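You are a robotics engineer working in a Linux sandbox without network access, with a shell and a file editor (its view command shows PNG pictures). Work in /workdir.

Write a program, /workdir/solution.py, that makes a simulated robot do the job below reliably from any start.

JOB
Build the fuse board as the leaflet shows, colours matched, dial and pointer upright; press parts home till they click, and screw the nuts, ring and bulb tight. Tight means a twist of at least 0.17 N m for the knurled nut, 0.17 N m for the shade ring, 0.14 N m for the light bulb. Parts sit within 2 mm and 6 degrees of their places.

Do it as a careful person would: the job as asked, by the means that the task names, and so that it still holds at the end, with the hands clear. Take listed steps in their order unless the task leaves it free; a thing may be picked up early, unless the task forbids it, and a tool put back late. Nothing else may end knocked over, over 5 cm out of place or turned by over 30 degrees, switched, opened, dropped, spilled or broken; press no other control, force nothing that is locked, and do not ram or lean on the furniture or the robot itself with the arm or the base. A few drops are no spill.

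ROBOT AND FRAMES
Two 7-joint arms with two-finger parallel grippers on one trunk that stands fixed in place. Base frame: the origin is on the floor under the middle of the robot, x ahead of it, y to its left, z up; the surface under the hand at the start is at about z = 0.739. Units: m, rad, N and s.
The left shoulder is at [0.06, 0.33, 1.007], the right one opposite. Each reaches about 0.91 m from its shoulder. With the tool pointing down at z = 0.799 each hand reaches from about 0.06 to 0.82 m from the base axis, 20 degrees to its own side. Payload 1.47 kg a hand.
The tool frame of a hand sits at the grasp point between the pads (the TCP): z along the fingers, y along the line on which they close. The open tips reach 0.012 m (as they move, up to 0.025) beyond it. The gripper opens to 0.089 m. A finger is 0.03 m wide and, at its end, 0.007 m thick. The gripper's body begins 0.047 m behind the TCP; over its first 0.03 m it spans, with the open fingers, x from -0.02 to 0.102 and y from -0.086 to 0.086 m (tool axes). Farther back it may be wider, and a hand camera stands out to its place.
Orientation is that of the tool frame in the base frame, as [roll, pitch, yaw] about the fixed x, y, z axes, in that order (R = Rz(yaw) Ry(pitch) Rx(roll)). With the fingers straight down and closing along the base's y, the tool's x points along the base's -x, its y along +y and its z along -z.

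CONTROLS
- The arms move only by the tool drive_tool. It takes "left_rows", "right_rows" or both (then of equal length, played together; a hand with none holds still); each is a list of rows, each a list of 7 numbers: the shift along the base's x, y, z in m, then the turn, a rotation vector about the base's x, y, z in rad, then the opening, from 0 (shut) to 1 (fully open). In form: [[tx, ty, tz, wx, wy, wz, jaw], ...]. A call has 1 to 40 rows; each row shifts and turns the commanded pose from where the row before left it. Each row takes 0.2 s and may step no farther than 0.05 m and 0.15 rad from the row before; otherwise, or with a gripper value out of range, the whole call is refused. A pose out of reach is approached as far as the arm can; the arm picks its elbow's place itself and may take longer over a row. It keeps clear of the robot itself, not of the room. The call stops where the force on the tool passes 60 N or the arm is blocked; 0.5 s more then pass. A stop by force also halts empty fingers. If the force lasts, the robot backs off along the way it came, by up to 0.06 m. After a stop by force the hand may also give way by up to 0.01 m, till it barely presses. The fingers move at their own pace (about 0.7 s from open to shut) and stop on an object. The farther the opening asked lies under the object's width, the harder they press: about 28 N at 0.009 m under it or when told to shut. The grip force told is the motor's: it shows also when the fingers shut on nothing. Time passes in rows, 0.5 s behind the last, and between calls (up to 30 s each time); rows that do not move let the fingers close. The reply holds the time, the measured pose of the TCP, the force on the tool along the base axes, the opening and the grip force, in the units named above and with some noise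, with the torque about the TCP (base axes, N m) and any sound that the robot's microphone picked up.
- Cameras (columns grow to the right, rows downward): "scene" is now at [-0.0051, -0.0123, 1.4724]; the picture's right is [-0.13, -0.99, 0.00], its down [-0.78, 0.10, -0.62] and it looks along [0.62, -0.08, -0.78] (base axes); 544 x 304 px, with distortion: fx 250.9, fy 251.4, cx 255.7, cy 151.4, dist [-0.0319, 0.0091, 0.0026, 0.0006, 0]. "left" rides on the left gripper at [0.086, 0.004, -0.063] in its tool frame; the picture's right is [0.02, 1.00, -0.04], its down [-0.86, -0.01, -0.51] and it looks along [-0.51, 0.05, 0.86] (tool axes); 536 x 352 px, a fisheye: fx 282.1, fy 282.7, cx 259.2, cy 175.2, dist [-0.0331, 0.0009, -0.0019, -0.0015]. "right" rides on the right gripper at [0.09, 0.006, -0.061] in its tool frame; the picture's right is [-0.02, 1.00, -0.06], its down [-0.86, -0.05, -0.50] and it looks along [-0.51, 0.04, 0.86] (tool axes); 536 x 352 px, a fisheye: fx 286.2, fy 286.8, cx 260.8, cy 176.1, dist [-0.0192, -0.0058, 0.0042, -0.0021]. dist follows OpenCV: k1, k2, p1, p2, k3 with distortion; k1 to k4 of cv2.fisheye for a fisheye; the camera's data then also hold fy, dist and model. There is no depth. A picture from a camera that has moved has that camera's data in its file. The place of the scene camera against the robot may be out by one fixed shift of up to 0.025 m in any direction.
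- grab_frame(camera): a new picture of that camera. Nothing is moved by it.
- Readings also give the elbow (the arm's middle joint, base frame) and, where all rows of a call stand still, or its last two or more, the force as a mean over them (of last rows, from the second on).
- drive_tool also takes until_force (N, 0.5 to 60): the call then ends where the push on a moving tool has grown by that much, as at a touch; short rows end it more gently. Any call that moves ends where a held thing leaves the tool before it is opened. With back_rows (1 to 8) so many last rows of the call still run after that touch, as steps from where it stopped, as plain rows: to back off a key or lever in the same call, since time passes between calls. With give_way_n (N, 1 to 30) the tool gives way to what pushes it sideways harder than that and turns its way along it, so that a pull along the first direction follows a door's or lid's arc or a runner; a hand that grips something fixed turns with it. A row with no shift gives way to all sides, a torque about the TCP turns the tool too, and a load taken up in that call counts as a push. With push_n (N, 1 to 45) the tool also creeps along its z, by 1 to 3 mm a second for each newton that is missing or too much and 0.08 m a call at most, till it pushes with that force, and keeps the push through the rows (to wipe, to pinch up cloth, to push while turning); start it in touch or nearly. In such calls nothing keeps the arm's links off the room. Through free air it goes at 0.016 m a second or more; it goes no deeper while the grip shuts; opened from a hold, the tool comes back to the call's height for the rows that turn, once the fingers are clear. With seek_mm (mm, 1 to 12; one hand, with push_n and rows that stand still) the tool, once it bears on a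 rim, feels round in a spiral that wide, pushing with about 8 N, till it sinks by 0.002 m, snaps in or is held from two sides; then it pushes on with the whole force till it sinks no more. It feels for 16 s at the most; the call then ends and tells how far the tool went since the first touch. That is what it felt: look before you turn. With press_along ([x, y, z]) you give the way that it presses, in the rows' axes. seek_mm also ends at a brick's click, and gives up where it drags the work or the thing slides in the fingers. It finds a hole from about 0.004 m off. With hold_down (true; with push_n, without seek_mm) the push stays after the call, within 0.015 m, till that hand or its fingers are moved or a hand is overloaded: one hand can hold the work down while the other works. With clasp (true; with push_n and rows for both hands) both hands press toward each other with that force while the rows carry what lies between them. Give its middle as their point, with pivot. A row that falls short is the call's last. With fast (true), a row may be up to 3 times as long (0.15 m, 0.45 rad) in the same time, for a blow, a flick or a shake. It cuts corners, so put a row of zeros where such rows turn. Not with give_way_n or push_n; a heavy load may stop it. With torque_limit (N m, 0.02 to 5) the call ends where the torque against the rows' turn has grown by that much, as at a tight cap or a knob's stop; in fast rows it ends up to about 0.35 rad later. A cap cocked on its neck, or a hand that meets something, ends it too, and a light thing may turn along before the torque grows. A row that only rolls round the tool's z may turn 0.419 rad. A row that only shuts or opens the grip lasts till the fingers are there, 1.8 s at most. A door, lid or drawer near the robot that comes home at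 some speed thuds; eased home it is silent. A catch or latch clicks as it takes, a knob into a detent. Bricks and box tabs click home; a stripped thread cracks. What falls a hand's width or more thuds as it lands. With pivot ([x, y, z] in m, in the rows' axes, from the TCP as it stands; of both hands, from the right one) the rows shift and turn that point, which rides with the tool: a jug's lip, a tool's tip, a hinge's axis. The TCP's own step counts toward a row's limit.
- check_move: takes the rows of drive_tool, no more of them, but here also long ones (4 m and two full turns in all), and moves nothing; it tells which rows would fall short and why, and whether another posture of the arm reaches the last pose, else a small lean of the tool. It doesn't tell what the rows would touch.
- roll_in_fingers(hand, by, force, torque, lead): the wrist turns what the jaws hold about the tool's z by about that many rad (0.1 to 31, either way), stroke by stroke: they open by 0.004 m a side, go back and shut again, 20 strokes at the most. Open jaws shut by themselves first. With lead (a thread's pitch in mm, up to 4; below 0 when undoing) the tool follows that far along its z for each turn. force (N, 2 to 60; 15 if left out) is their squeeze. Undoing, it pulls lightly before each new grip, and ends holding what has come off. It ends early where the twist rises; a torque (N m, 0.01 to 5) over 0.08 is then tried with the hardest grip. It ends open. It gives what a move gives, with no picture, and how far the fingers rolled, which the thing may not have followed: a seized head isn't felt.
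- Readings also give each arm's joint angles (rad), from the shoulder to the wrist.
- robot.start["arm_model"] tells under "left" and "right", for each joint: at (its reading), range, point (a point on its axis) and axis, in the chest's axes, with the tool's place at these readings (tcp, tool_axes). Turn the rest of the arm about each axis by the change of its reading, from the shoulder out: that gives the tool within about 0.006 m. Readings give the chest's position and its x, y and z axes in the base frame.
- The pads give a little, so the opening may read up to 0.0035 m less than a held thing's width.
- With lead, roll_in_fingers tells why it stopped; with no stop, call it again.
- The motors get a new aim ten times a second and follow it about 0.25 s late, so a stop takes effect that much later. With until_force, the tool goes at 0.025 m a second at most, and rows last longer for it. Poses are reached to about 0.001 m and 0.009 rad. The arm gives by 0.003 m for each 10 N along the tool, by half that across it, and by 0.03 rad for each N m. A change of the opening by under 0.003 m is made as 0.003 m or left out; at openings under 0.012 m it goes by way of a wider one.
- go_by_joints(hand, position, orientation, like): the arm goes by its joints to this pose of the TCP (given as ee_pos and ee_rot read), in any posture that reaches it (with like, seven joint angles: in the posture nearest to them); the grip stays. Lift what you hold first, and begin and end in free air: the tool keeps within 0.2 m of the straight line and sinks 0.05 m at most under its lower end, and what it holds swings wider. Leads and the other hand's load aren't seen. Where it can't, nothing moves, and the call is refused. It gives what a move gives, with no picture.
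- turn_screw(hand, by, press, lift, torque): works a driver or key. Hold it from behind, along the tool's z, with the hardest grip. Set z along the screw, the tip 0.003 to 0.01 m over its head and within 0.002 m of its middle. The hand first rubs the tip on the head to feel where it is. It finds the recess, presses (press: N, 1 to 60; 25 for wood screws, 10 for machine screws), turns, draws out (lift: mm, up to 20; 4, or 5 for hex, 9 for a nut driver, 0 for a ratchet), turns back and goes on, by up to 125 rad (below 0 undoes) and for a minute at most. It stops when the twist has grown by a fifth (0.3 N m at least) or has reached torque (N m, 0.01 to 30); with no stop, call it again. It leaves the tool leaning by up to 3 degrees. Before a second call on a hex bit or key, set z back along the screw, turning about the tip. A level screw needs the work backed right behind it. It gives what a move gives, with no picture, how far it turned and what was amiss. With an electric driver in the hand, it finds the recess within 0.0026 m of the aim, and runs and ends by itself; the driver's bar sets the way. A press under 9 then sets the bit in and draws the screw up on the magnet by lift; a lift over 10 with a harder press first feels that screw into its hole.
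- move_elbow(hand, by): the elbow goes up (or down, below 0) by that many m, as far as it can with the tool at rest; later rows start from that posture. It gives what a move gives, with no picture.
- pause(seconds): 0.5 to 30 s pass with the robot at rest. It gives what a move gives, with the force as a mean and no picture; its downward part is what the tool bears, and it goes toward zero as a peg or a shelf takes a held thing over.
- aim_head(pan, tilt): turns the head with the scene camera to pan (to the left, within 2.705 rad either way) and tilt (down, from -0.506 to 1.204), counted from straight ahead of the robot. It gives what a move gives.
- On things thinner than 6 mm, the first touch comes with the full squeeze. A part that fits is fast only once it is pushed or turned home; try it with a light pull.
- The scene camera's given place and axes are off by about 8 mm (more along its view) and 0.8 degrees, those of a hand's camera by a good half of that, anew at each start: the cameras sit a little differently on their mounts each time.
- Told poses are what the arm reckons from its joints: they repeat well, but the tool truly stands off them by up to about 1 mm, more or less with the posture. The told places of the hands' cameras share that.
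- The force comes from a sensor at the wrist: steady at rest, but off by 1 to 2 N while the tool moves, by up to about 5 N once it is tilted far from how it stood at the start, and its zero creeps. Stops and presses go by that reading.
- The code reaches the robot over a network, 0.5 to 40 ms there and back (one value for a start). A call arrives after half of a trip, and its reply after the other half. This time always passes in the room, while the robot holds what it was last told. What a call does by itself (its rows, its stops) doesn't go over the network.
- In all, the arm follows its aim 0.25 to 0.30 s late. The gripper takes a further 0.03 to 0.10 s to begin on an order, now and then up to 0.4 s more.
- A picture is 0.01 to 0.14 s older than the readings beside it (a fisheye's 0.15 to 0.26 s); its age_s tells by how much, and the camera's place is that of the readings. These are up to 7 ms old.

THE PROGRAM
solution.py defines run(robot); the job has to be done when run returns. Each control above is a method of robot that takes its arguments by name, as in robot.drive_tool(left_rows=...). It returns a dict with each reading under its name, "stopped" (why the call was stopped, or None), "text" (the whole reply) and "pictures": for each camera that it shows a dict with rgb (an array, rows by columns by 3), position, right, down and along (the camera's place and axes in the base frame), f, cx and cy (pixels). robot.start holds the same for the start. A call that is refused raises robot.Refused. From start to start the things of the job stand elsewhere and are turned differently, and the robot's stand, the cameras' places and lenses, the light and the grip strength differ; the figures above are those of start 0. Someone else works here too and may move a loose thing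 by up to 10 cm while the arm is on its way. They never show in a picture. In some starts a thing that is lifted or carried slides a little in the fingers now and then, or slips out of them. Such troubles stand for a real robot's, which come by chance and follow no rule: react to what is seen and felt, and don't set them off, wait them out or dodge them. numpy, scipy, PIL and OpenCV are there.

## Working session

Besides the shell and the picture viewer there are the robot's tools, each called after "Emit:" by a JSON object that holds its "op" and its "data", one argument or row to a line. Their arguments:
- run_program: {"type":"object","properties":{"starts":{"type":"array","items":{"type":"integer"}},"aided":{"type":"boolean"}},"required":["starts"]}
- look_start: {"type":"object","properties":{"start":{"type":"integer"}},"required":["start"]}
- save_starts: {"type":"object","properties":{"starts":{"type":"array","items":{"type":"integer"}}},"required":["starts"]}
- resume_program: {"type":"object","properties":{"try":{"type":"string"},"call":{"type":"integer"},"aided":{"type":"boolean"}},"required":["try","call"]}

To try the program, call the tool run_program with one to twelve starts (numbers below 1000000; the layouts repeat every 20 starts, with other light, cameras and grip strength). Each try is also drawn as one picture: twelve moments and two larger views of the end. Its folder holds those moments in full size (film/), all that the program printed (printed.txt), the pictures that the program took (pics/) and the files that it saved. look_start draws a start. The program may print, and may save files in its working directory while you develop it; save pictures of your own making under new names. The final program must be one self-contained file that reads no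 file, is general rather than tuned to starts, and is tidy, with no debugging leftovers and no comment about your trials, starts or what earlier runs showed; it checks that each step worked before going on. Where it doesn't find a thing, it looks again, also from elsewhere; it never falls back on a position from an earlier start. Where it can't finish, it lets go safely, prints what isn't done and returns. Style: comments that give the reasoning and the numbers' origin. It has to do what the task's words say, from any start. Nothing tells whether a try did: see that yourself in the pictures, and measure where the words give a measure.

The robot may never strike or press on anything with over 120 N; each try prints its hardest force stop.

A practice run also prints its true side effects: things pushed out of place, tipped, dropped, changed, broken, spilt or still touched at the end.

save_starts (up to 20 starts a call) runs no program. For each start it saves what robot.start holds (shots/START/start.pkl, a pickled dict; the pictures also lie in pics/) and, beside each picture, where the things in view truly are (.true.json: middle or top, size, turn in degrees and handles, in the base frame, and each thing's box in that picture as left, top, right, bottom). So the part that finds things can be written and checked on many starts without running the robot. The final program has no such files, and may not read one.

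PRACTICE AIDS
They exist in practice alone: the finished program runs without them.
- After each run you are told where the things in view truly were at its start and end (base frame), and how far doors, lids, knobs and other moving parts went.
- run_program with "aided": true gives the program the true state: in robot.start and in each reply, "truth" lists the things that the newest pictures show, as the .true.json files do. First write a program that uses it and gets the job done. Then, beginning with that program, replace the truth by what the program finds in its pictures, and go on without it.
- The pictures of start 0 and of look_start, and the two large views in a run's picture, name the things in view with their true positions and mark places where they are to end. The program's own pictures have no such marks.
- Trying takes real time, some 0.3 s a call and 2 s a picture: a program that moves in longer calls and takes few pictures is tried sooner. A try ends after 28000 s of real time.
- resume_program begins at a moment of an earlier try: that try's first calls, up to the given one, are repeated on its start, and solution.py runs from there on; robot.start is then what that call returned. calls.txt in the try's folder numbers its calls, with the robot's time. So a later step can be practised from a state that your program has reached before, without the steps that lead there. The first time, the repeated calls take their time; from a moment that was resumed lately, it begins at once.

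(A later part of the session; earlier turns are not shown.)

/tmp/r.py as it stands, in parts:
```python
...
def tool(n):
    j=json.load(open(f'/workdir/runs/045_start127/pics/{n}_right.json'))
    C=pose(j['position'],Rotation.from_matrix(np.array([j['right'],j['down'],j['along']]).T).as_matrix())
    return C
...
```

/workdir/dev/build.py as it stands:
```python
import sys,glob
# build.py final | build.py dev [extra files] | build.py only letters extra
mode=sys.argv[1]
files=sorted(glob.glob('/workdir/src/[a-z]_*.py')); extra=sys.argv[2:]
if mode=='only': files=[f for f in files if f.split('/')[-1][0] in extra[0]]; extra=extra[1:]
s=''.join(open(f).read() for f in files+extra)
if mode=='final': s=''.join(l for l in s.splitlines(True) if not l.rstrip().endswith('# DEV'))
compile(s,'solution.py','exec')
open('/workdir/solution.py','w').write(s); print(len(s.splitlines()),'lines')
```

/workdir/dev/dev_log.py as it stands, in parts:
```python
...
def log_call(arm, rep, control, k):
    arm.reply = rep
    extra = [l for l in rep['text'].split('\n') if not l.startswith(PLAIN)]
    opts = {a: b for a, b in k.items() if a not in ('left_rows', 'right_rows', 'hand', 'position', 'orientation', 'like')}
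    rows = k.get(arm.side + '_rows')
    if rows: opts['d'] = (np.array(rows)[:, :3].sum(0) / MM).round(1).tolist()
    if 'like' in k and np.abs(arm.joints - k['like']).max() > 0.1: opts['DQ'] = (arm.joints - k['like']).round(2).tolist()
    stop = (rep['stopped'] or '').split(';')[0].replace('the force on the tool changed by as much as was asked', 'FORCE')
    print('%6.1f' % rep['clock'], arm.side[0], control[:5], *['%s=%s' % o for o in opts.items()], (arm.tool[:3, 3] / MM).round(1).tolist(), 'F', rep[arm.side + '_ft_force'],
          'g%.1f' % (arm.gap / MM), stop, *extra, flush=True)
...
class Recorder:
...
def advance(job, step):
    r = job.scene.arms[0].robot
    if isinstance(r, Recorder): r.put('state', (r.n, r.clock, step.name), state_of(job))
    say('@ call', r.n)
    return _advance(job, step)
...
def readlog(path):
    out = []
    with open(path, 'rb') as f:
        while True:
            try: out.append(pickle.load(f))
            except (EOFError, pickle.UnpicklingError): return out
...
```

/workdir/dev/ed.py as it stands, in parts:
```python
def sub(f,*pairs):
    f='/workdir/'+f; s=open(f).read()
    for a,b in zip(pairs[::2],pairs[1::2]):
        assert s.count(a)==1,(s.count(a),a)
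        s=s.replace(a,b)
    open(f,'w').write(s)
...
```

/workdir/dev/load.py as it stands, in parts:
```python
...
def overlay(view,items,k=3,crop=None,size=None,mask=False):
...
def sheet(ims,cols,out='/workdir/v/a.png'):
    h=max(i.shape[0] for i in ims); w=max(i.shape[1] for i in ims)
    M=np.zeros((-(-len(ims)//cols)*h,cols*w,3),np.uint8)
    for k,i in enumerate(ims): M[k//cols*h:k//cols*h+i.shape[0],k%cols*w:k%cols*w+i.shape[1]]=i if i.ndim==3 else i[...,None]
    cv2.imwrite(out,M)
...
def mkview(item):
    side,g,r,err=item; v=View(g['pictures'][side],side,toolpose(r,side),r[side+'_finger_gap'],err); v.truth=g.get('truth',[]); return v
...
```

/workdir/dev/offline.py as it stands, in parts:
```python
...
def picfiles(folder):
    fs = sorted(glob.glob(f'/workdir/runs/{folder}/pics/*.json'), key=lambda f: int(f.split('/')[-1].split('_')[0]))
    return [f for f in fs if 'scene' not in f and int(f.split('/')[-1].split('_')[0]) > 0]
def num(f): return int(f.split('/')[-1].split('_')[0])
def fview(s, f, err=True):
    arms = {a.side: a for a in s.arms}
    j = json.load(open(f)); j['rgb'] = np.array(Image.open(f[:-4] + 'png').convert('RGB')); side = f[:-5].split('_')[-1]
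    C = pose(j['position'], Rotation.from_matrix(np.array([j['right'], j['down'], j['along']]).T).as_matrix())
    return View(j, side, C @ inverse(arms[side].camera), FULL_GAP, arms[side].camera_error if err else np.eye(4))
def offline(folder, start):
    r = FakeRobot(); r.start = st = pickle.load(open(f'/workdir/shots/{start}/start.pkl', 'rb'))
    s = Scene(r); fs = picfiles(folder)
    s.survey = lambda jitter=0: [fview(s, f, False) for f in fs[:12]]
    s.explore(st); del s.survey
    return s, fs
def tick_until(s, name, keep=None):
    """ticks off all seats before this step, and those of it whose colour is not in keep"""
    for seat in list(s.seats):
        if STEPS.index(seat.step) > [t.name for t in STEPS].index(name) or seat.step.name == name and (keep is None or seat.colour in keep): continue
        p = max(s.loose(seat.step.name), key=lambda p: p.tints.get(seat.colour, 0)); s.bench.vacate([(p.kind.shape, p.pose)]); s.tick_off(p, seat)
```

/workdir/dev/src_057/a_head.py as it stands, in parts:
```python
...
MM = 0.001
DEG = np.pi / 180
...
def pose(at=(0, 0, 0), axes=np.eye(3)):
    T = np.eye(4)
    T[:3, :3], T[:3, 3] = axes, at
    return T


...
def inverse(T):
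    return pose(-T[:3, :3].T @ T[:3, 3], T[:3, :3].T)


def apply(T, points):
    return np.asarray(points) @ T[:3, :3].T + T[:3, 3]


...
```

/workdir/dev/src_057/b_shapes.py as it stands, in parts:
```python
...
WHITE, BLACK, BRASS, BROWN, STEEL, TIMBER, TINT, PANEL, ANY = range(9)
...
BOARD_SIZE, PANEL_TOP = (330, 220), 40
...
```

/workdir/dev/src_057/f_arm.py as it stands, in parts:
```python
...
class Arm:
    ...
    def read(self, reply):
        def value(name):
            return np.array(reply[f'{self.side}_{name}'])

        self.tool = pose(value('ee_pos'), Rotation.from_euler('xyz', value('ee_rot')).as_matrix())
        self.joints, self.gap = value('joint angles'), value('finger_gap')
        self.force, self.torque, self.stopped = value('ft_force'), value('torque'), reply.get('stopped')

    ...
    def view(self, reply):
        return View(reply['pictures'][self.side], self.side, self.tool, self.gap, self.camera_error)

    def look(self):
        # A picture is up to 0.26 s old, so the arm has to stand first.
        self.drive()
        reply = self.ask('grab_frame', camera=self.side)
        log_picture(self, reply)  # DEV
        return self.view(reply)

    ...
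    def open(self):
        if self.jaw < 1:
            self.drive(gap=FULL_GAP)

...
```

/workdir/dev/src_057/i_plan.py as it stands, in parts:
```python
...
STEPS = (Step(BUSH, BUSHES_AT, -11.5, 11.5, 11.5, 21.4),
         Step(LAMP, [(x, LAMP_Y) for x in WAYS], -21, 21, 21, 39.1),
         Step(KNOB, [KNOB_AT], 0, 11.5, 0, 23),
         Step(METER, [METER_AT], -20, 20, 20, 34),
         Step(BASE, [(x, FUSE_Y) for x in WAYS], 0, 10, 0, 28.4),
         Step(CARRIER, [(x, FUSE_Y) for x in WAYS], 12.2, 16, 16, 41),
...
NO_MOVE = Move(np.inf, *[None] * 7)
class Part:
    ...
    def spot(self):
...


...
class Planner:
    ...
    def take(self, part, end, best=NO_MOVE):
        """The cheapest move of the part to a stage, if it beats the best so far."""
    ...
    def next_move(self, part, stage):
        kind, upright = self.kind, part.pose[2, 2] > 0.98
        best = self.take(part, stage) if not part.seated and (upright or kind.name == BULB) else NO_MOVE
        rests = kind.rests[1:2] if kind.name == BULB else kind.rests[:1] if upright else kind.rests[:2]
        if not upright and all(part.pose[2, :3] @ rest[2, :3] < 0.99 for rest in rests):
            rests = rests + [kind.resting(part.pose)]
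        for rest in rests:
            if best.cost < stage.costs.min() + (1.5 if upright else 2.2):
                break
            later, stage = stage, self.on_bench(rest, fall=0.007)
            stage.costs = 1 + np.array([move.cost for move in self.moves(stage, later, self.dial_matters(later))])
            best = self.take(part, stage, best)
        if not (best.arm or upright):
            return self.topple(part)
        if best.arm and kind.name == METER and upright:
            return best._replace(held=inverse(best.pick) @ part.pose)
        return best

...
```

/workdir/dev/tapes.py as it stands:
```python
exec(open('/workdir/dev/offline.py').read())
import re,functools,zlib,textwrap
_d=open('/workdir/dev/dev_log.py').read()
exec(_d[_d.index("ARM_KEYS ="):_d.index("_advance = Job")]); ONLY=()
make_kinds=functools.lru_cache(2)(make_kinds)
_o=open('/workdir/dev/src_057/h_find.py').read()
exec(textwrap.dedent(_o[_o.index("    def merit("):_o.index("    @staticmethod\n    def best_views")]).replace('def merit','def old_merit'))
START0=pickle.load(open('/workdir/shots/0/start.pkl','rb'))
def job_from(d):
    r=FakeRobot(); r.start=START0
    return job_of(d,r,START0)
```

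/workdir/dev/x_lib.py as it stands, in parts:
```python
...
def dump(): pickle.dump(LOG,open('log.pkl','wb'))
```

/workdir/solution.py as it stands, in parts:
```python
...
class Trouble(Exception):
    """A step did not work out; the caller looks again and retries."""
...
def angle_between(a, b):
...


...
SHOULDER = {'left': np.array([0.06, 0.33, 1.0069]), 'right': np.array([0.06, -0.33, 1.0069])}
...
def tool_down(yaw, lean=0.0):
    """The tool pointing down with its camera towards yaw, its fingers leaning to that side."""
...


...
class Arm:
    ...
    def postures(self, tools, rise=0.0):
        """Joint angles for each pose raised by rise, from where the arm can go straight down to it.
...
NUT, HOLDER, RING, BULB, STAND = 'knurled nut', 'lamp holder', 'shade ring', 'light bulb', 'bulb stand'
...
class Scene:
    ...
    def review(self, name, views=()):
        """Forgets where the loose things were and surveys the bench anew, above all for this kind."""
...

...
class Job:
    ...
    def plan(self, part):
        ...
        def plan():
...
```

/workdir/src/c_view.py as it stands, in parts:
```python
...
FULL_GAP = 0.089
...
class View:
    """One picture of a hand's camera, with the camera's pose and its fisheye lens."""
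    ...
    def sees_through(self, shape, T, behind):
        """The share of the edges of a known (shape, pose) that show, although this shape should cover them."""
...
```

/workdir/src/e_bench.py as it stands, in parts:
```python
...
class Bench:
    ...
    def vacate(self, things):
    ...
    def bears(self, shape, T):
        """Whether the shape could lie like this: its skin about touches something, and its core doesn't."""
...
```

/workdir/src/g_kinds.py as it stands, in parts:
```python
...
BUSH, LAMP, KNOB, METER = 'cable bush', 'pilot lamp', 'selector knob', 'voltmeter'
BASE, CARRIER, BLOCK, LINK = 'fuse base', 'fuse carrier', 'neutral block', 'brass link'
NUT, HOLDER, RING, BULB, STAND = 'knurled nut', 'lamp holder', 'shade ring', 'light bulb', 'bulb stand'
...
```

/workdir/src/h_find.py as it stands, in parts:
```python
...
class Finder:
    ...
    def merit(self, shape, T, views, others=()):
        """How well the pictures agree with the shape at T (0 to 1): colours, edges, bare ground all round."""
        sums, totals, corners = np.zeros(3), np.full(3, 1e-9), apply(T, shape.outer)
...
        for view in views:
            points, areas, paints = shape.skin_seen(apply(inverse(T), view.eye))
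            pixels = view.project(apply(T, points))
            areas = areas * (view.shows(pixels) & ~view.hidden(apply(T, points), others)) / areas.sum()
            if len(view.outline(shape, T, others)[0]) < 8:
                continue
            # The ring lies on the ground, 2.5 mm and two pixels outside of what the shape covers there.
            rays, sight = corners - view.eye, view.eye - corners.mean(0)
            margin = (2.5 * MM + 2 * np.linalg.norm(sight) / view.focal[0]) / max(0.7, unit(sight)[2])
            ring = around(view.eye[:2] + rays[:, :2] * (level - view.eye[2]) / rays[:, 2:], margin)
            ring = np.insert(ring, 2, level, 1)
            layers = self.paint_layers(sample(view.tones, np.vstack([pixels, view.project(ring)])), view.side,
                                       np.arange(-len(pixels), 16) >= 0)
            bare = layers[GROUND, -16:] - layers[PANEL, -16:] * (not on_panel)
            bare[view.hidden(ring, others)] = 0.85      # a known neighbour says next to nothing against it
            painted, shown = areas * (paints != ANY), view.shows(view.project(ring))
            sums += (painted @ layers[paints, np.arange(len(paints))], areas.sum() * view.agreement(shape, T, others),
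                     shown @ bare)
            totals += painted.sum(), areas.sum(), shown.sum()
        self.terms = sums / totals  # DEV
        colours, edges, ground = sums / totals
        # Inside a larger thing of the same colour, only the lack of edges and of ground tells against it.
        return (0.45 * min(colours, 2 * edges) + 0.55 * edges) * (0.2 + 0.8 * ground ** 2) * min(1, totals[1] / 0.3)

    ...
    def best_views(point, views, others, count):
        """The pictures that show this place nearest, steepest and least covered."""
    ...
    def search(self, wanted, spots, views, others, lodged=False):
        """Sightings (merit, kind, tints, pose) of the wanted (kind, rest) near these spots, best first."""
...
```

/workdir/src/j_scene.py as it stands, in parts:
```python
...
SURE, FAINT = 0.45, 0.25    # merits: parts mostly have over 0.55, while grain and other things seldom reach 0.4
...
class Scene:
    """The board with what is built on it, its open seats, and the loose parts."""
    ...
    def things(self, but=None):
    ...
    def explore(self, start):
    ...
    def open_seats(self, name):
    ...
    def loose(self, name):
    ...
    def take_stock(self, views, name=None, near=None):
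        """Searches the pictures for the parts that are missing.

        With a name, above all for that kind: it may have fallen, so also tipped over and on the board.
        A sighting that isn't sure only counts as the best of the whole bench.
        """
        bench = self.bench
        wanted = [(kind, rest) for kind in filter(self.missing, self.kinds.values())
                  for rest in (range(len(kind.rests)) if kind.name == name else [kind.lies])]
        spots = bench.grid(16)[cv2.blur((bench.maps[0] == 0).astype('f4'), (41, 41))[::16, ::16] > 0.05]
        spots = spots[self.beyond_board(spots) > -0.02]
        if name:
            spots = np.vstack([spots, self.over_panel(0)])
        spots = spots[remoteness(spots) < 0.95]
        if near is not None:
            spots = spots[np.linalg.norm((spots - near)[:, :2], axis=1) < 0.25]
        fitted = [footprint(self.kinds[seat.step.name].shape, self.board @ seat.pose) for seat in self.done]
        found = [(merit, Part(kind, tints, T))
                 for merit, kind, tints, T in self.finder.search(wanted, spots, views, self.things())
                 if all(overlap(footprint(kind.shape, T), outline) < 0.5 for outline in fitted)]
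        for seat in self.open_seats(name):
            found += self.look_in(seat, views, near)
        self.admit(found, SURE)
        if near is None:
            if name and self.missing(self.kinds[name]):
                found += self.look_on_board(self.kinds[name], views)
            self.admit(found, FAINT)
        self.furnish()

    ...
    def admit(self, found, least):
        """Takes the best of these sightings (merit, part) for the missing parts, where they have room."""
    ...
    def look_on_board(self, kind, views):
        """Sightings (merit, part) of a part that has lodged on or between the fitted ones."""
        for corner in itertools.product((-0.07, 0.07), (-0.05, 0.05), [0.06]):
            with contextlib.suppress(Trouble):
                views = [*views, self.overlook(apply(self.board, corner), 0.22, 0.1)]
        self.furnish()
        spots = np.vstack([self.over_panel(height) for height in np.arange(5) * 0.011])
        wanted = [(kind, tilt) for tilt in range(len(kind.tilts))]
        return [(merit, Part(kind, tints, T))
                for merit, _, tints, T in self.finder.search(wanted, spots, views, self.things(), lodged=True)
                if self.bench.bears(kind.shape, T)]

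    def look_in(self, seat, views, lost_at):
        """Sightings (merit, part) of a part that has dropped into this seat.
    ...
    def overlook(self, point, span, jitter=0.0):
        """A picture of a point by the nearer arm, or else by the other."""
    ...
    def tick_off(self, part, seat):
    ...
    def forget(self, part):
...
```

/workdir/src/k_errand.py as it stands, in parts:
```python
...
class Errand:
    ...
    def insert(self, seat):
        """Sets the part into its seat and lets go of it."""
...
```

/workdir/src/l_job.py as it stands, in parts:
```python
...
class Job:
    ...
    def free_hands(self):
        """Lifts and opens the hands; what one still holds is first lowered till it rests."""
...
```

```bash
cd /workdir && python3 - <<'EOF'
import sys; sys.path.insert(0,'/workdir/dev')
from ed import sub
sub('src/h_find.py','''        level = min(corners[:, 2].min(), self.bench.top + PANEL_TOP * MM) + 3 * MM
''','''        on_panel = corners[:, 2].min() > self.bench.top + 0.01
        level = self.bench.top + (3 + PANEL_TOP * on_panel) * MM
''','''layers[PANEL, -16:] * (level < self.bench.top + 0.02)''','''layers[PANEL, -16:] * (not on_panel)''')
EOF
cat > /tmp/li.py <<'EOF'
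exec(open('/workdir/dev/tapes.py').read())
say=lambda *a:None
out=[]
for path in sorted(glob.glob('/workdir/runs/04[34]_*/tape.pkl'))[int(sys.argv[1])::2]:
    tape=readlog(path); log=readlog(path.replace('tape','log')); S=[]; last=None
    for it in tape:
        if it[0]=='state': S.append((it,last))
        elif it[0]=='grab_frame': last=it[2]
    for (a,pa),(b,pb) in zip(S,S[1:]):
        if len(a[2]['seats'])!=len(b[2]['seats'])+1: continue
        s=job_from(a[2]).scene; s.board=b[2]['scene']['board']
        seat=[t for t in s.seats if not any(n==t.step.name and np.allclose(T,t.pose,atol=2e-3) for n,T,c in b[2]['seats'])][0]
        s.parts=[]; 
        neg=[p for x,p in S if len(x[2]['seats'])==len(a[2]['seats'])][0]
        for pos,pic in ((1,pb),(0,neg)):
            v=mkview(log[pic]); r=s.look_in(seat,[v],None)
            if r:
                k=r[0][1].kind
                out.append((k.name,pos,max(old_merit(s.finder,k.shape,p.pose,[v],s.things())-.1 for m,p in r),max(m for m,p in r),max(m-max(0,v.sees_through(k.shape,p.pose,s.things()[0])-.3) for m,p in r)))
pickle.dump(out,open(f'/tmp/li{sys.argv[1]}.pkl','wb'))
EOF
(python3 /tmp/li.py 0 &) ; time python3 /tmp/li.py 1; sleep 10; python3 - <<'EOF'
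import pickle,numpy as np
np.set_printoptions(precision=2,suppress=True)
o=sum([pickle.load(open(f'/tmp/li{i}.pkl','rb')) for i in (0,1)],[])
for k in dict.fromkeys(x[0] for x in o):
    for pos in (1,0):
        a=np.array([x[2:] for x in o if x[0]==k and x[1]==pos])
        if len(a): print('%-14s'%k,pos,len(a),*np.percentile(a,[10,50] if pos else [50,95],axis=0).T,end='   ')
    print()
EOF
```

```text
cable bush     1 48 [0.74 0.78] [0.67 0.74] [0.61 0.72]   cable bush     0 24 [0.12 0.14] [0.12 0.13] [-0.3   0.09]   
pilot lamp     1 72 [0.54 0.61] [0.49 0.6 ] [0.2  0.31]   pilot lamp     0 48 [0.08 0.13] [0.07 0.12] [0.06 0.12]   
selector knob  1 24 [0.67 0.7 ] [0.65 0.69] [0.63 0.69]   selector knob  0 10 [0.03 0.07] [0.02 0.06] [-0.19 -0.02]   
voltmeter      1 24 [0.74 0.78] [0.68 0.77] [0.68 0.77]   voltmeter      0 24 [0.04 0.08] [0.05 0.1 ] [-0.05  0.08]   
fuse base      1 72 [0.56 0.64] [0.48 0.59] [0.4  0.57]   fuse base      0 55 [-0.04  0.  ] [0.   0.01] [-0.48  0.  ]   
fuse carrier   1 72 [0.49 0.54] [0.45 0.55] [0.42 0.51]   fuse carrier   0 69 [0.25 0.31] [0.3  0.35] [-0.23  0.1 ]   
neutral block  1 24 [0.68 0.76] [0.64 0.73] [0.59 0.71]   neutral block  0 24 [0.11 0.2 ] [0.1 0.2] [-0.39 -0.21]   
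brass link     1 24 [0.41 0.46] [0.44 0.52] [0.17 0.31]   brass link     0 24 [-0.01  0.02] [0.   0.04] [-0.44 -0.23]   
knurled nut    1 48 [0.47 0.54] [0.55 0.61] [0.55 0.61]   knurled nut    0 48 [0.23 0.33] [0.26 0.36] [-0.15  0.28]   
lamp holder    1 24 [0.7  0.73] [0.67 0.71] [0.61 0.69]   lamp holder    0 17 [-0.02  0.05] [0.   0.04] [-0.52  0.  ]   
shade ring     1 24 [0.31 0.36] [0.47 0.53] [0.47 0.53]   shade ring     0 24 [0.07 0.11] [0.1  0.15] [-0.13  0.08]   
real	1m7.630s
user	1m4.098s
sys	0m2.446s
```

```bash
cd /workdir && python3 - <<'EOF'
import sys; sys.path.insert(0,'/workdir/dev')
from ed import sub
sub('src/j_scene.py','''        """Sightings (merit, part) of a part that has lodged on or between the fitted ones."""
''','''        """Sightings (merit, part) of a part that has lodged on or between the fitted ones.

        Those lend their colours and edges to a false one, but then what it should cover still shows.
        """
''','''        wanted = [(kind, tilt) for tilt in range(len(kind.tilts))]
        return [(merit, Part(kind, tints, T))
                for merit, _, tints, T in self.finder.search(wanted, spots, views, self.things(), lodged=True)
                if self.bench.bears(kind.shape, T)]
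''','''        wanted, things = [(kind, tilt) for tilt in range(len(kind.tilts))], self.things()
        for merit, _, tints, T in self.finder.search(wanted, spots, views, things, lodged=True):
            best = self.finder.best_views(apply(T, kind.shape.middle), views, things, 3)
            if best and self.bench.bears(kind.shape, T):
                shows = np.mean([view.sees_through(kind.shape, T, things[0]) for view in best])
                yield merit - 0.1 - max(0, shows - 0.3), Part(kind, tints, T)      # 0.3 seem to show by chance
''')
sub('src/i_plan.py','''        best = self.take(part, stage) if not part.seated and (upright or kind.name == BULB) else NO_MOVE
''','''        ready = not part.seated and (part.pose[2, 2] > np.cos(DEG) or kind.name == BULB)
        best = self.take(part, stage) if ready else NO_MOVE
''')
EOF
cat > /tmp/collect2.py <<'EOF'
exec(open('/workdir/dev/offline.py').read())
def say(*a):
    if a[0]=='found': M.append((a[1],a[2],float(a[3].split()[0])))
for f in sorted(glob.glob('/tmp/sg/*.pkl'))[::-1][int(sys.argv[1])::2]:
    fo=f.split('/')[-1][:-4]; d=pickle.load(open(f,'rb')); M=[]
    s,fs=offline(fo,int(fo.split('start')[1]))
    new=[(n,p[:2].round(2),m) for n,p,m in M if m<0.5 and n!=STAND or not any(n==k and np.linalg.norm(p-q)<0.01 for k,_,q in d['parts'])]
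    old=[(k,q[:2].round(2)) for k,_,q in d['parts'] if not any(n==k and np.linalg.norm(p-q)<0.01 for n,p,m in M)]
    if new or old: print(fo,'weak/new',new,'LOST',old,flush=True)
EOF
(python3 /tmp/collect2.py 0 > /tmp/c0.log 2>&1 &) ; python3 /tmp/collect2.py 1 > /tmp/c1.log 2>&1; sleep 20; cat /tmp/c0.log /tmp/c1.log
```

```text
Still running in the background as job /tmp/bash_jobs.1000/c4ace0ac2585 (pid 18711).
```

```bash
cd /workdir && pgrep -f collect2; cat /tmp/c0.log /tmp/c1.log | sed 's/array//g'
```

```text
058_start149 weak/new [('bulb stand', ([ 0.72, -0.33]), 0.38)] LOST [('bulb stand', ([ 0.16, -0.49]))]
058_start147 weak/new [('voltmeter', ([0.58, 0.21]), 0.4)] LOST []
058_start143 weak/new [('shade ring', ([0.75, 0.09]), 0.45)] LOST []
057_start137 weak/new [('cable bush', ([ 0.66, -0.44]), 0.48)] LOST []
045_start127 weak/new [('knurled nut', ([ 0.84, -0.26]), 0.44)] LOST [('bulb stand', ([ 0.74, -0.38]))]
045_start125 weak/new [('cable bush', ([ 0.75, -0.13]), 0.48)] LOST []
044_start110 weak/new [('bulb stand', ([ 0.71, -0.33]), 0.4)] LOST [('bulb stand', ([ 0.16, -0.49]))]
043_start97 weak/new [('shade ring', ([0.43, 0.25]), 0.48)] LOST []
043_start95 weak/new [('fuse carrier', ([ 0.77, -0.31]), 0.45)] LOST [('cable bush', ([0.25, 0.25]))]
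041_start67 weak/new [('voltmeter', ([0.58, 0.2 ]), 0.47)] LOST []
040_start36 weak/new [('pilot lamp', ([ 0.6 , -0.01]), 0.47), ('cable bush', ([ 0.72, -0.26]), 0.46)] LOST []
040_start25 weak/new [('cable bush', ([ 0.75, -0.13]), 0.37)] LOST []
058_start144 weak/new [('cable bush', ([ 0.74, -0.38]), 0.31)] LOST [('cable bush', ([ 0.7 , -0.65])), ('bulb stand', ([ 0.84, -0.22]))]
058_start142 weak/new [('knurled nut', ([ 0.74, -0.17]), 0.4), ('brass link', ([ 0.56, -0.18]), 0.31)] LOST [('knurled nut', ([ 0.69, -0.47])), ('brass link', ([ 0.71, -0.46]))]
057_start136 weak/new [('pilot lamp', ([ 0.6 , -0.01]), 0.47)] LOST []
044_start102 weak/new [('pilot lamp', ([0.57, 0.54]), 0.33)] LOST []
044_start100 weak/new [('cable bush', ([0.38, 0.  ]), 0.47)] LOST []
043_start96 weak/new [('pilot lamp', ([ 0.6 , -0.01]), 0.46)] LOST []
043_start85 weak/new [('cable bush', ([ 0.75, -0.13]), 0.48)] LOST []
043_start83 weak/new [('shade ring', ([0.75, 0.09]), 0.49)] LOST []
040_start37 weak/new [('cable bush', ([ 0.66, -0.44]), 0.49)] LOST []
```

```bash
cd /workdir && python3 - <<'EOF'
import sys; sys.path.insert(0,'/workdir/dev')
from ed import sub
sub('src/j_scene.py','''            self.admit(found, FAINT)
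''','''            self.admit([(merit, part) for merit, part in found if part.kind.name in (name, STAND)], FAINT)
''','''        A sighting that isn't sure only counts as the best of the whole bench.
''','''        A faint sighting only counts as the best of such a search over the whole bench.
''')
import json,glob
for s in (95,144):
    tr={}
    for f in glob.glob(f'/workdir/shots/{s}/pics/*.true.json'):
        j=json.load(open(f)); j=j if isinstance(j,list) else j.get('things',j)
        for t in j:
            if 'bush' in t['name'] or 'board' in t['name']: tr[t['name'],tuple(t['centre'])]=(t.get('tilt'),t.get('yaw'))
    print(s,tr)
EOF
grep -n "trying again" runs/043_start95/printed.txt | head -3; head -3 runs/058_start144/printed.txt; grep -n "found cable" runs/043_start95/printed.txt
cat > dev/x5.py <<'EOF'

import json
from PIL import Image
def rebuilt(robot, folder, start, name, keep=None):
    st = pickle.load(open(f'/workdir/shots/{start}/start.pkl', 'rb'))
    real, robot.start = robot.start, st
    s = Scene(robot); robot.start = real
    arms = {a.side: a for a in s.arms}
    fs = sorted(glob.glob(f'/workdir/runs/{folder}/pics/*.json'), key=lambda f: int(f.split('/')[-1].split('_')[0]))
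    def view(f):
        j = json.load(open(f)); j['rgb'] = np.array(Image.open(f[:-4] + 'png').convert('RGB')); side = f[:-5].split('_')[-1]
        C = pose(j['position'], Rotation.from_matrix(np.array([j['right'], j['down'], j['along']]).T).as_matrix())
        return View(j, side, C @ inverse(arms[side].camera), FULL_GAP, np.eye(4))
    fs = [f for f in fs if 'scene' not in f and int(f.split('/')[-1].split('_')[0]) > 0]
    s.survey = lambda jitter=0: [view(f) for f in fs[:12]]
    s.explore(st); del s.survey
    for seat in list(s.seats):
        if STEPS.index(seat.step) > [t.name for t in STEPS].index(name) or seat.step.name == name and (keep is None or seat.colour in keep): continue
        p = max(s.loose(seat.step.name), key=lambda p: p.tints.get(seat.colour, 0), default=None)
        if p is None: p = Part(s.kinds[seat.step.name], {}, s.board); s.parts.append(p)
        s.bench.vacate([(p.kind.shape, p.pose)]); s.tick_off(p, seat)
    for a in s.arms: a.read(real); a.parked = a.joints
    return Job(s)
def short(robot, folder, start, name, keep=None, forget=True):
    import traceback
    job = rebuilt(Recorder(robot), folder, start, name, keep)
    step = next(t for t in STEPS if t.name == name)
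    if forget:
        for p in job.scene.loose(name): job.scene.bench.vacate([(p.kind.shape, p.pose)]); job.scene.forget(p)
    try:
        while job.scene.open_seats(name) and job.setbacks < 16:
            try: job.advance(step)
            except Trouble as t: print('TROUBLE', t); job.setbacks += 1; job.free_hands()
        job.scene.overlook(job.scene.board[:3, 3], 0.25)
    except Exception: print(traceback.format_exc())
    print('\n' * 2500)
EOF
cat > dev/x6.py <<'EOF'

def run(robot): short(robot, '058_start143', 143, CARRIER, ('blue',))
EOF
python3 dev/build.py dev dev/dev_log.py dev/x5.py dev/x6.py
```

```text
95 {('fuse board', (0.661, -0.05, 0.77)): (0, -90.0), ('cable bush', (0.845, -0.378, 0.748)): (0, -124.0), ('cable bush', (0.698, -0.258, 0.748)): (0, -117.0)}
144 {('fuse board', (0.612, -0.021, 0.785)): (0, -79.0), ('cable bush', (0.815, -0.466, 0.761)): (0, 21.0), ('cable bush', (0.739, -0.287, 0.761)): (0, -126.0)}
730:fuse carrier: it has slid in the fingers; trying again
The fuse board is built.
42:    found cable bush [ 0.8453 -0.3765  0.7376] 0.81 tilt 0
46:    found cable bush [ 0.6982 -0.2572  0.7376] 0.80 tilt 0
2763 lines
```

Emit:
{"op": "resume_program", "data": {
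  "try": "058_start143",
  "call": 836,
  "aided": true
}}

```text
start 143: the program ran to its end; ended at 1431 s after 113 calls; force stops 0; side effects: none; picture: runs/063_start143/film.png
truly, at the start (base frame, m): fuse board middle [0.587, 0.082, 0.77], turned -100.0 degrees; neutral block middle [0.657, 0.308, 0.744], turned 121.0 degrees; brass link middle [0.38, -0.071, 0.741], turned 94.0 degrees; red-marked fuse base middle [0.375, 0.3, 0.749], turned 85.0 degrees; red-marked fuse carrier middle [0.548, 0.38, 0.748], turned 160.0 degrees; pilot lamp middle [0.361, 0.369, 0.749], turned -113.0 degrees; blue-marked fuse base middle [0.746, 0.298, 0.749], turned -166.0 degrees; blue-marked fuse carrier middle [0.708, 0.469, 0.748], turned -50.0 degrees; pilot lamp middle [0.595, 0.548, 0.749], turned -92.0 degrees; yellow-marked fuse base middle [0.456, -0.162, 0.749], turned 45.0 degrees; yellow-marked fuse carrier middle [0.258, 0.288, 0.748], turned -160.0 degrees; pilot lamp middle [0.456, 0.434, 0.749], turned -15.0 degrees; voltmeter middle [0.569, -0.162, 0.752], turned 113.0 degrees; selector knob middle [0.571, -0.385, 0.746], turned 61.0 degrees; cable bush middle [0.672, -0.158, 0.745], turned 74.0 degrees; cable bush middle [0.756, -0.172, 0.745], turned 18.0 degrees
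truly, at the end (base frame, m): fuse board middle [0.587, 0.082, 0.77], turned -100.0 degrees; neutral block middle [0.657, 0.308, 0.744], turned 121.0 degrees; brass link middle [0.38, -0.071, 0.741], turned 94.0 degrees; red-marked fuse base middle [0.578, 0.141, 0.79], turned 80.0 degrees; red-marked fuse carrier middle [0.578, 0.141, 0.811], turned -100.0 degrees; pilot lamp middle [0.666, 0.126, 0.775], turned -134.0 degrees; blue-marked fuse base middle [0.568, 0.085, 0.79], turned -100.0 degrees; blue-marked fuse carrier middle [0.568, 0.085, 0.81], turned -100.0 degrees; pilot lamp middle [0.657, 0.07, 0.775], turned -93.0 degrees; yellow-marked fuse base middle [0.559, 0.029, 0.79], turned 80.0 degrees; yellow-marked fuse carrier middle [0.559, 0.028, 0.81], turned -100.0 degrees; pilot lamp middle [0.647, 0.013, 0.775], turned -60.0 degrees; voltmeter middle [0.664, 0.193, 0.773], turned -100.0 degrees; selector knob middle [0.568, 0.209, 0.788], turned -100.0 degrees; cable bush middle [0.494, 0.068, 0.775], turned 156.0 degrees; cable bush middle [0.504, 0.126, 0.775], turned -21.0 degrees
```

```bash
cd /workdir && grep -E "TROUBLE|found fuse carrier|plan |confirm|set down|fastened|PRESS|Error" runs/063_start143/printed.txt | cut -c1-220; cat > /tmp/a.py <<'EOF'
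exec(open('/workdir/dev/offline.py').read())
say=lambda *a:None
sc=Finder.scan
def scan(self,view,spot,wanted):
    for g in sc(self,view,spot,wanted):
        if g[1].name==BUSH: G.append((g[0],g[3][:3,3],spot))
        yield g
Finder.scan=scan
ex=Finder.examine
def examine(self,kind,T,views,others):
    r=ex(self,kind,T,views,others)
    if kind.name==BUSH: L.append((round(r[0],2).item(),self.terms.round(2),T[:2,3].round(3),r[3][:2,3].round(3),len(views)))
    return r
Finder.examine=examine
ims=[]
for fo,st,tr in (('058_start144',144,[(0.815,-0.466),(0.739,-0.287)]),('043_start95',95,[(0.845,-0.378),(0.698,-0.258)])):
    G=[];L=[]
    s,fs=offline(fo,st); G.sort(key=lambda g:-g[0])
    print(fo,[p.spot.round(3) for p in s.loose(BUSH)],'top',[round(g[0],2).item() for g in G[:60:6]])
    for t in tr:
        print('  ',t,[(i,round(g[0],2).item()) for i,g in enumerate(G) if np.linalg.norm(g[1][:2]-t)<0.01][:3],[l for l in L if np.linalg.norm(l[2]-t)<0.02])
        vs=[fview(s,f) for f in fs[:12]]; p=np.r_[t,s.bench.top+.01]
        ims+=[overlay(v,[(q.kind.shape,q.pose) for q in s.parts],crop=(p,0.06),size=250) for v in s.finder.best_views(p,vs,(),2)]
sheet(ims,4)
EOF
python3 /tmp/a.py
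```

```text
    found fuse carrier [0.7081 0.4684 0.735 ] 0.85 tilt 90
    found fuse carrier [0.2595 0.2885 0.735 ] 0.82 tilt 90
    found fuse carrier [0.5483 0.3791 0.735 ] 0.81 tilt 90
    found fuse carrier [0.5808 0.0719 0.8042] 0.60 tilt 77
    plan 2.17 left lean -32>45 w65.1 o77.1 False [0.3569 0.0954 0.7652] ('blue', array([-0.6, -0.9,  1. ]))
    confirm fuse carrier 0.52 [0.92 0.65 0.77] rivals [('0.53', 76), ('0.47', 179), ('0.46', 102)] moved [-0.3  0.7] TRUE-est(tool) [ 0.4 -0.6 -0.2] tilt 77 yaw -100.0/-99
    plan 2.14 right lean 39>-38 w65.1 o77.1 False [0.3046 0.0775 0.7666] ('blue', array([-0.7, -0.9,  1. ]))
    confirm fuse carrier 0.55 [0.99 0.85 0.71] rivals [('0.54', 76), ('0.50', 179), ('0.47', 90)] moved [-0.3 -0.1] TRUE-est(tool) [-0.2  0.9 -0.2] tilt 77 yaw -100.0/-99
    plan 2.11 right lean 39>-38 w65.1 o77.1 False [0.2998 0.0858 0.7666] ('blue', array([0., 0., 0.]))
    set down at 2.6
    plan 0.21 right lean 0>0 w19.0 o31.0 True [0.5679 0.0848 0.8399] ('blue', array([0., 0., 0.]))
    confirm fuse carrier 0.82 [0.97 0.7  1.  ] rivals [('0.81', 0), ('0.63', 179), ('0.43', 102)] moved [-0.7 -0.6] TRUE-est(tool) [ 0.5 -0.4  0.2] tilt 0 yaw -121.0/-121
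    plan 0.15 right lean 0>0 w19.0 o31.0 True [0.5679 0.0848 0.8399] ('blue', array([-0.6, -0.9,  1. ]))
    PRESS fuse carrier lean 0 touch 8.8 end -0.9 0
    fastened fuse carrier blue
058_start144 [array([ 0.816, -0.465,  0.751])] top [0.8, 0.65, 0.6, 0.58, 0.56, 0.56, 0.55, 0.54, 0.52, 0.52]
   (0.815, -0.466) [(0, 0.8), (1, 0.8), (2, 0.79)] [(0.91, array([0.96, 0.86, 1.  ]), array([ 0.815, -0.464]), array([ 0.816, -0.465]), 1)]
   (0.739, -0.287) [(3, 0.76), (4, 0.67), (16, 0.59)] [(0.14, array([0.66, 0.18, 0.66]), array([ 0.738, -0.29 ]), array([ 0.738, -0.291]), 2), (0.17, array([0.55, 0.23, 0.64]), array([ 0.747, -0.285]), array([ 0.746, -0.286]), 2)]
043_start95 [array([ 0.845, -0.377,  0.738])] top [0.78, 0.61, 0.59, 0.57, 0.56, 0.55, 0.54, 0.53, 0.53, 0.52]
   (0.845, -0.378) [(0, 0.78), (1, 0.78), (29, 0.55)] [(0.83, array([0.87, 0.79, 1.  ]), array([ 0.844, -0.378]), array([ 0.845, -0.377]), 3)]
   (0.698, -0.258) [(174, 0.44), (281, 0.37)] []
```

View /workdir/v/a.png

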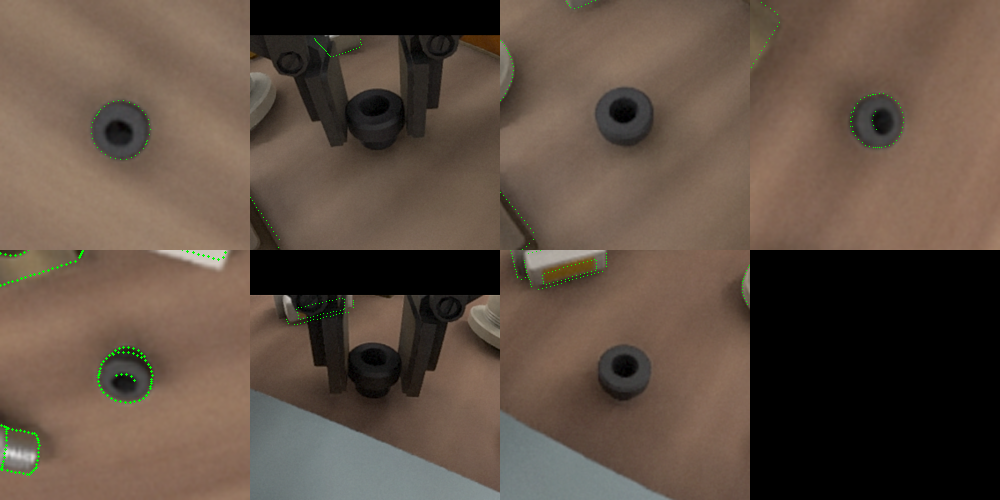

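```bash
cd /workdir && cat > /tmp/b.py <<'EOF'
exec(open('/workdir/dev/offline.py').read())
say0=say; say=lambda *a:None
s,fs=offline('058_start143',143)
tick_until(s,CARRIER,('blue',))
def no(*a): raise Trouble('x')
s.overlook=no
for a in s.arms: a.parked=a.postures(np.array([pose((0.3, np.sign(SHOULDER[a.side][1])*0.42, 1.08)) @ tool_down(0)]))[0]
vs=[fview(s,f) for f in fs if 936<=num(f)<=971]
s.survey=lambda j:vs
say=say0
s.review(CARRIER)
j=Job(s); p=s.loose(CARRIER)[0]; m,seat=j.plan(p)
print(m.cost,m.arm and m.arm.side,m.width,m.pick[:3,3],[angle_between(T[:3,2],-Z)/DEG for T in (m.pick,m.drop)],angle_between((m.drop@m.held)[:3,2],Z)/DEG)
EOF
python3 /tmp/b.py | tail -4 & cat > /tmp/a.py <<'EOF'
exec(open('/workdir/dev/offline.py').read())
say0=say; say=lambda *a:None
s,fs=offline('058_start142',142)
k=s.kinds[NUT]; o=[]
for f in fs:
    if num(f) in (956,965,968,971,979,982,985,997,1046,1049,1057,1060,1063,1066,1069,1078,1081,1135,1184,1190,1193,1204,1279):
        v=fview(s,f); o.append(round(s.finder.search([(k,r) for r in range(4)],[np.r_[v.tool[:2,3],s.bench.top]],[v],[])[0][0],2).item())
print('false close looks',o)
tick_until(s,NUT)
def no(*a): raise Trouble('x')
s.overlook=no
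say=lambda *a: a[0]=='found' and a[1]==NUT and print(*a)
for lo,hi in ((1007,1041),(1094,1130),(1145,1179)):
    vs=[fview(s,f) for f in fs if lo<=num(f)<=hi]; s.survey=lambda j:vs; s.review(NUT); print()
EOF
python3 /tmp/a.py; wait
python3 dev/build.py final && python3 -m py_compile solution.py && python3 dev/unused.py; awk 'length>120' solution.py; grep -n "say(\|DEV" solution.py
```

```text
false close looks [0.3, 0.26, 0.24, 0.25, 0.22, 0.28, 0.27, 0.27, 0.4, 0.24, 0.23, 0.21, 0.22, 0.26, 0.21, 0.22, 0.27, 0.22, 0.24, 0.16, 0.22, 0.29, 0.34]
    found light bulb [ 0.3304 -0.2132  0.735 ] 0.67 tilt 78
    found bulb stand [ 0.718  -0.2872  0.735 ] 0.51 tilt 0
    found fuse carrier [0.5956 0.0596 0.7939] 0.51 tilt 139
4.069255301330882 right 0.06511554327634198 [0.5944 0.0535 0.8305] [np.float64(26.09201830756277), np.float64(22.500000000276646)] 90.0
2585 lines
def run 2572Traceback (most recent call last):
  File "/tmp/a.py", line 9, in <module>
    tick_until(s,NUT)
    ~~~~~~~~~~^^^^^^^
  File "<string>", line 28, in tick_until
ValueError: max() iterable argument is empty
```

```bash
cd /workdir && sed -i 's/^        p = max(s.loose(seat.step.name), key=lambda p: p.tints.get(seat.colour, 0));/        if not s.loose(seat.step.name): s.parts.append(Part(s.kinds[seat.step.name], {}, s.board))\n&/' dev/offline.py && python3 /tmp/a.py; cp -r src dev/src_064; cp solution.py dev/final_064.py; diff dev/final_057.py solution.py | grep -c '^>'
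```

```text
false close looks [0.3, 0.26, 0.24, 0.25, 0.22, 0.28, 0.27, 0.27, 0.4, 0.24, 0.23, 0.21, 0.22, 0.26, 0.21, 0.22, 0.27, 0.22, 0.24, 0.16, 0.22, 0.29, 0.34]
found knurled nut [ 0.5941 -0.2899  0.7378] 0.57 tilt 0
found knurled nut [ 0.7136 -0.4849  0.7378] 0.38 tilt 90

found knurled nut [ 0.5952 -0.2906  0.7378] 0.56 tilt 0
found knurled nut [ 0.7377 -0.1676  0.7378] 0.42 tilt 0

found knurled nut [ 0.5942 -0.2904  0.7378] 0.54 tilt 0
found knurled nut [ 0.7381 -0.168   0.7378] 0.43 tilt 0

100
```

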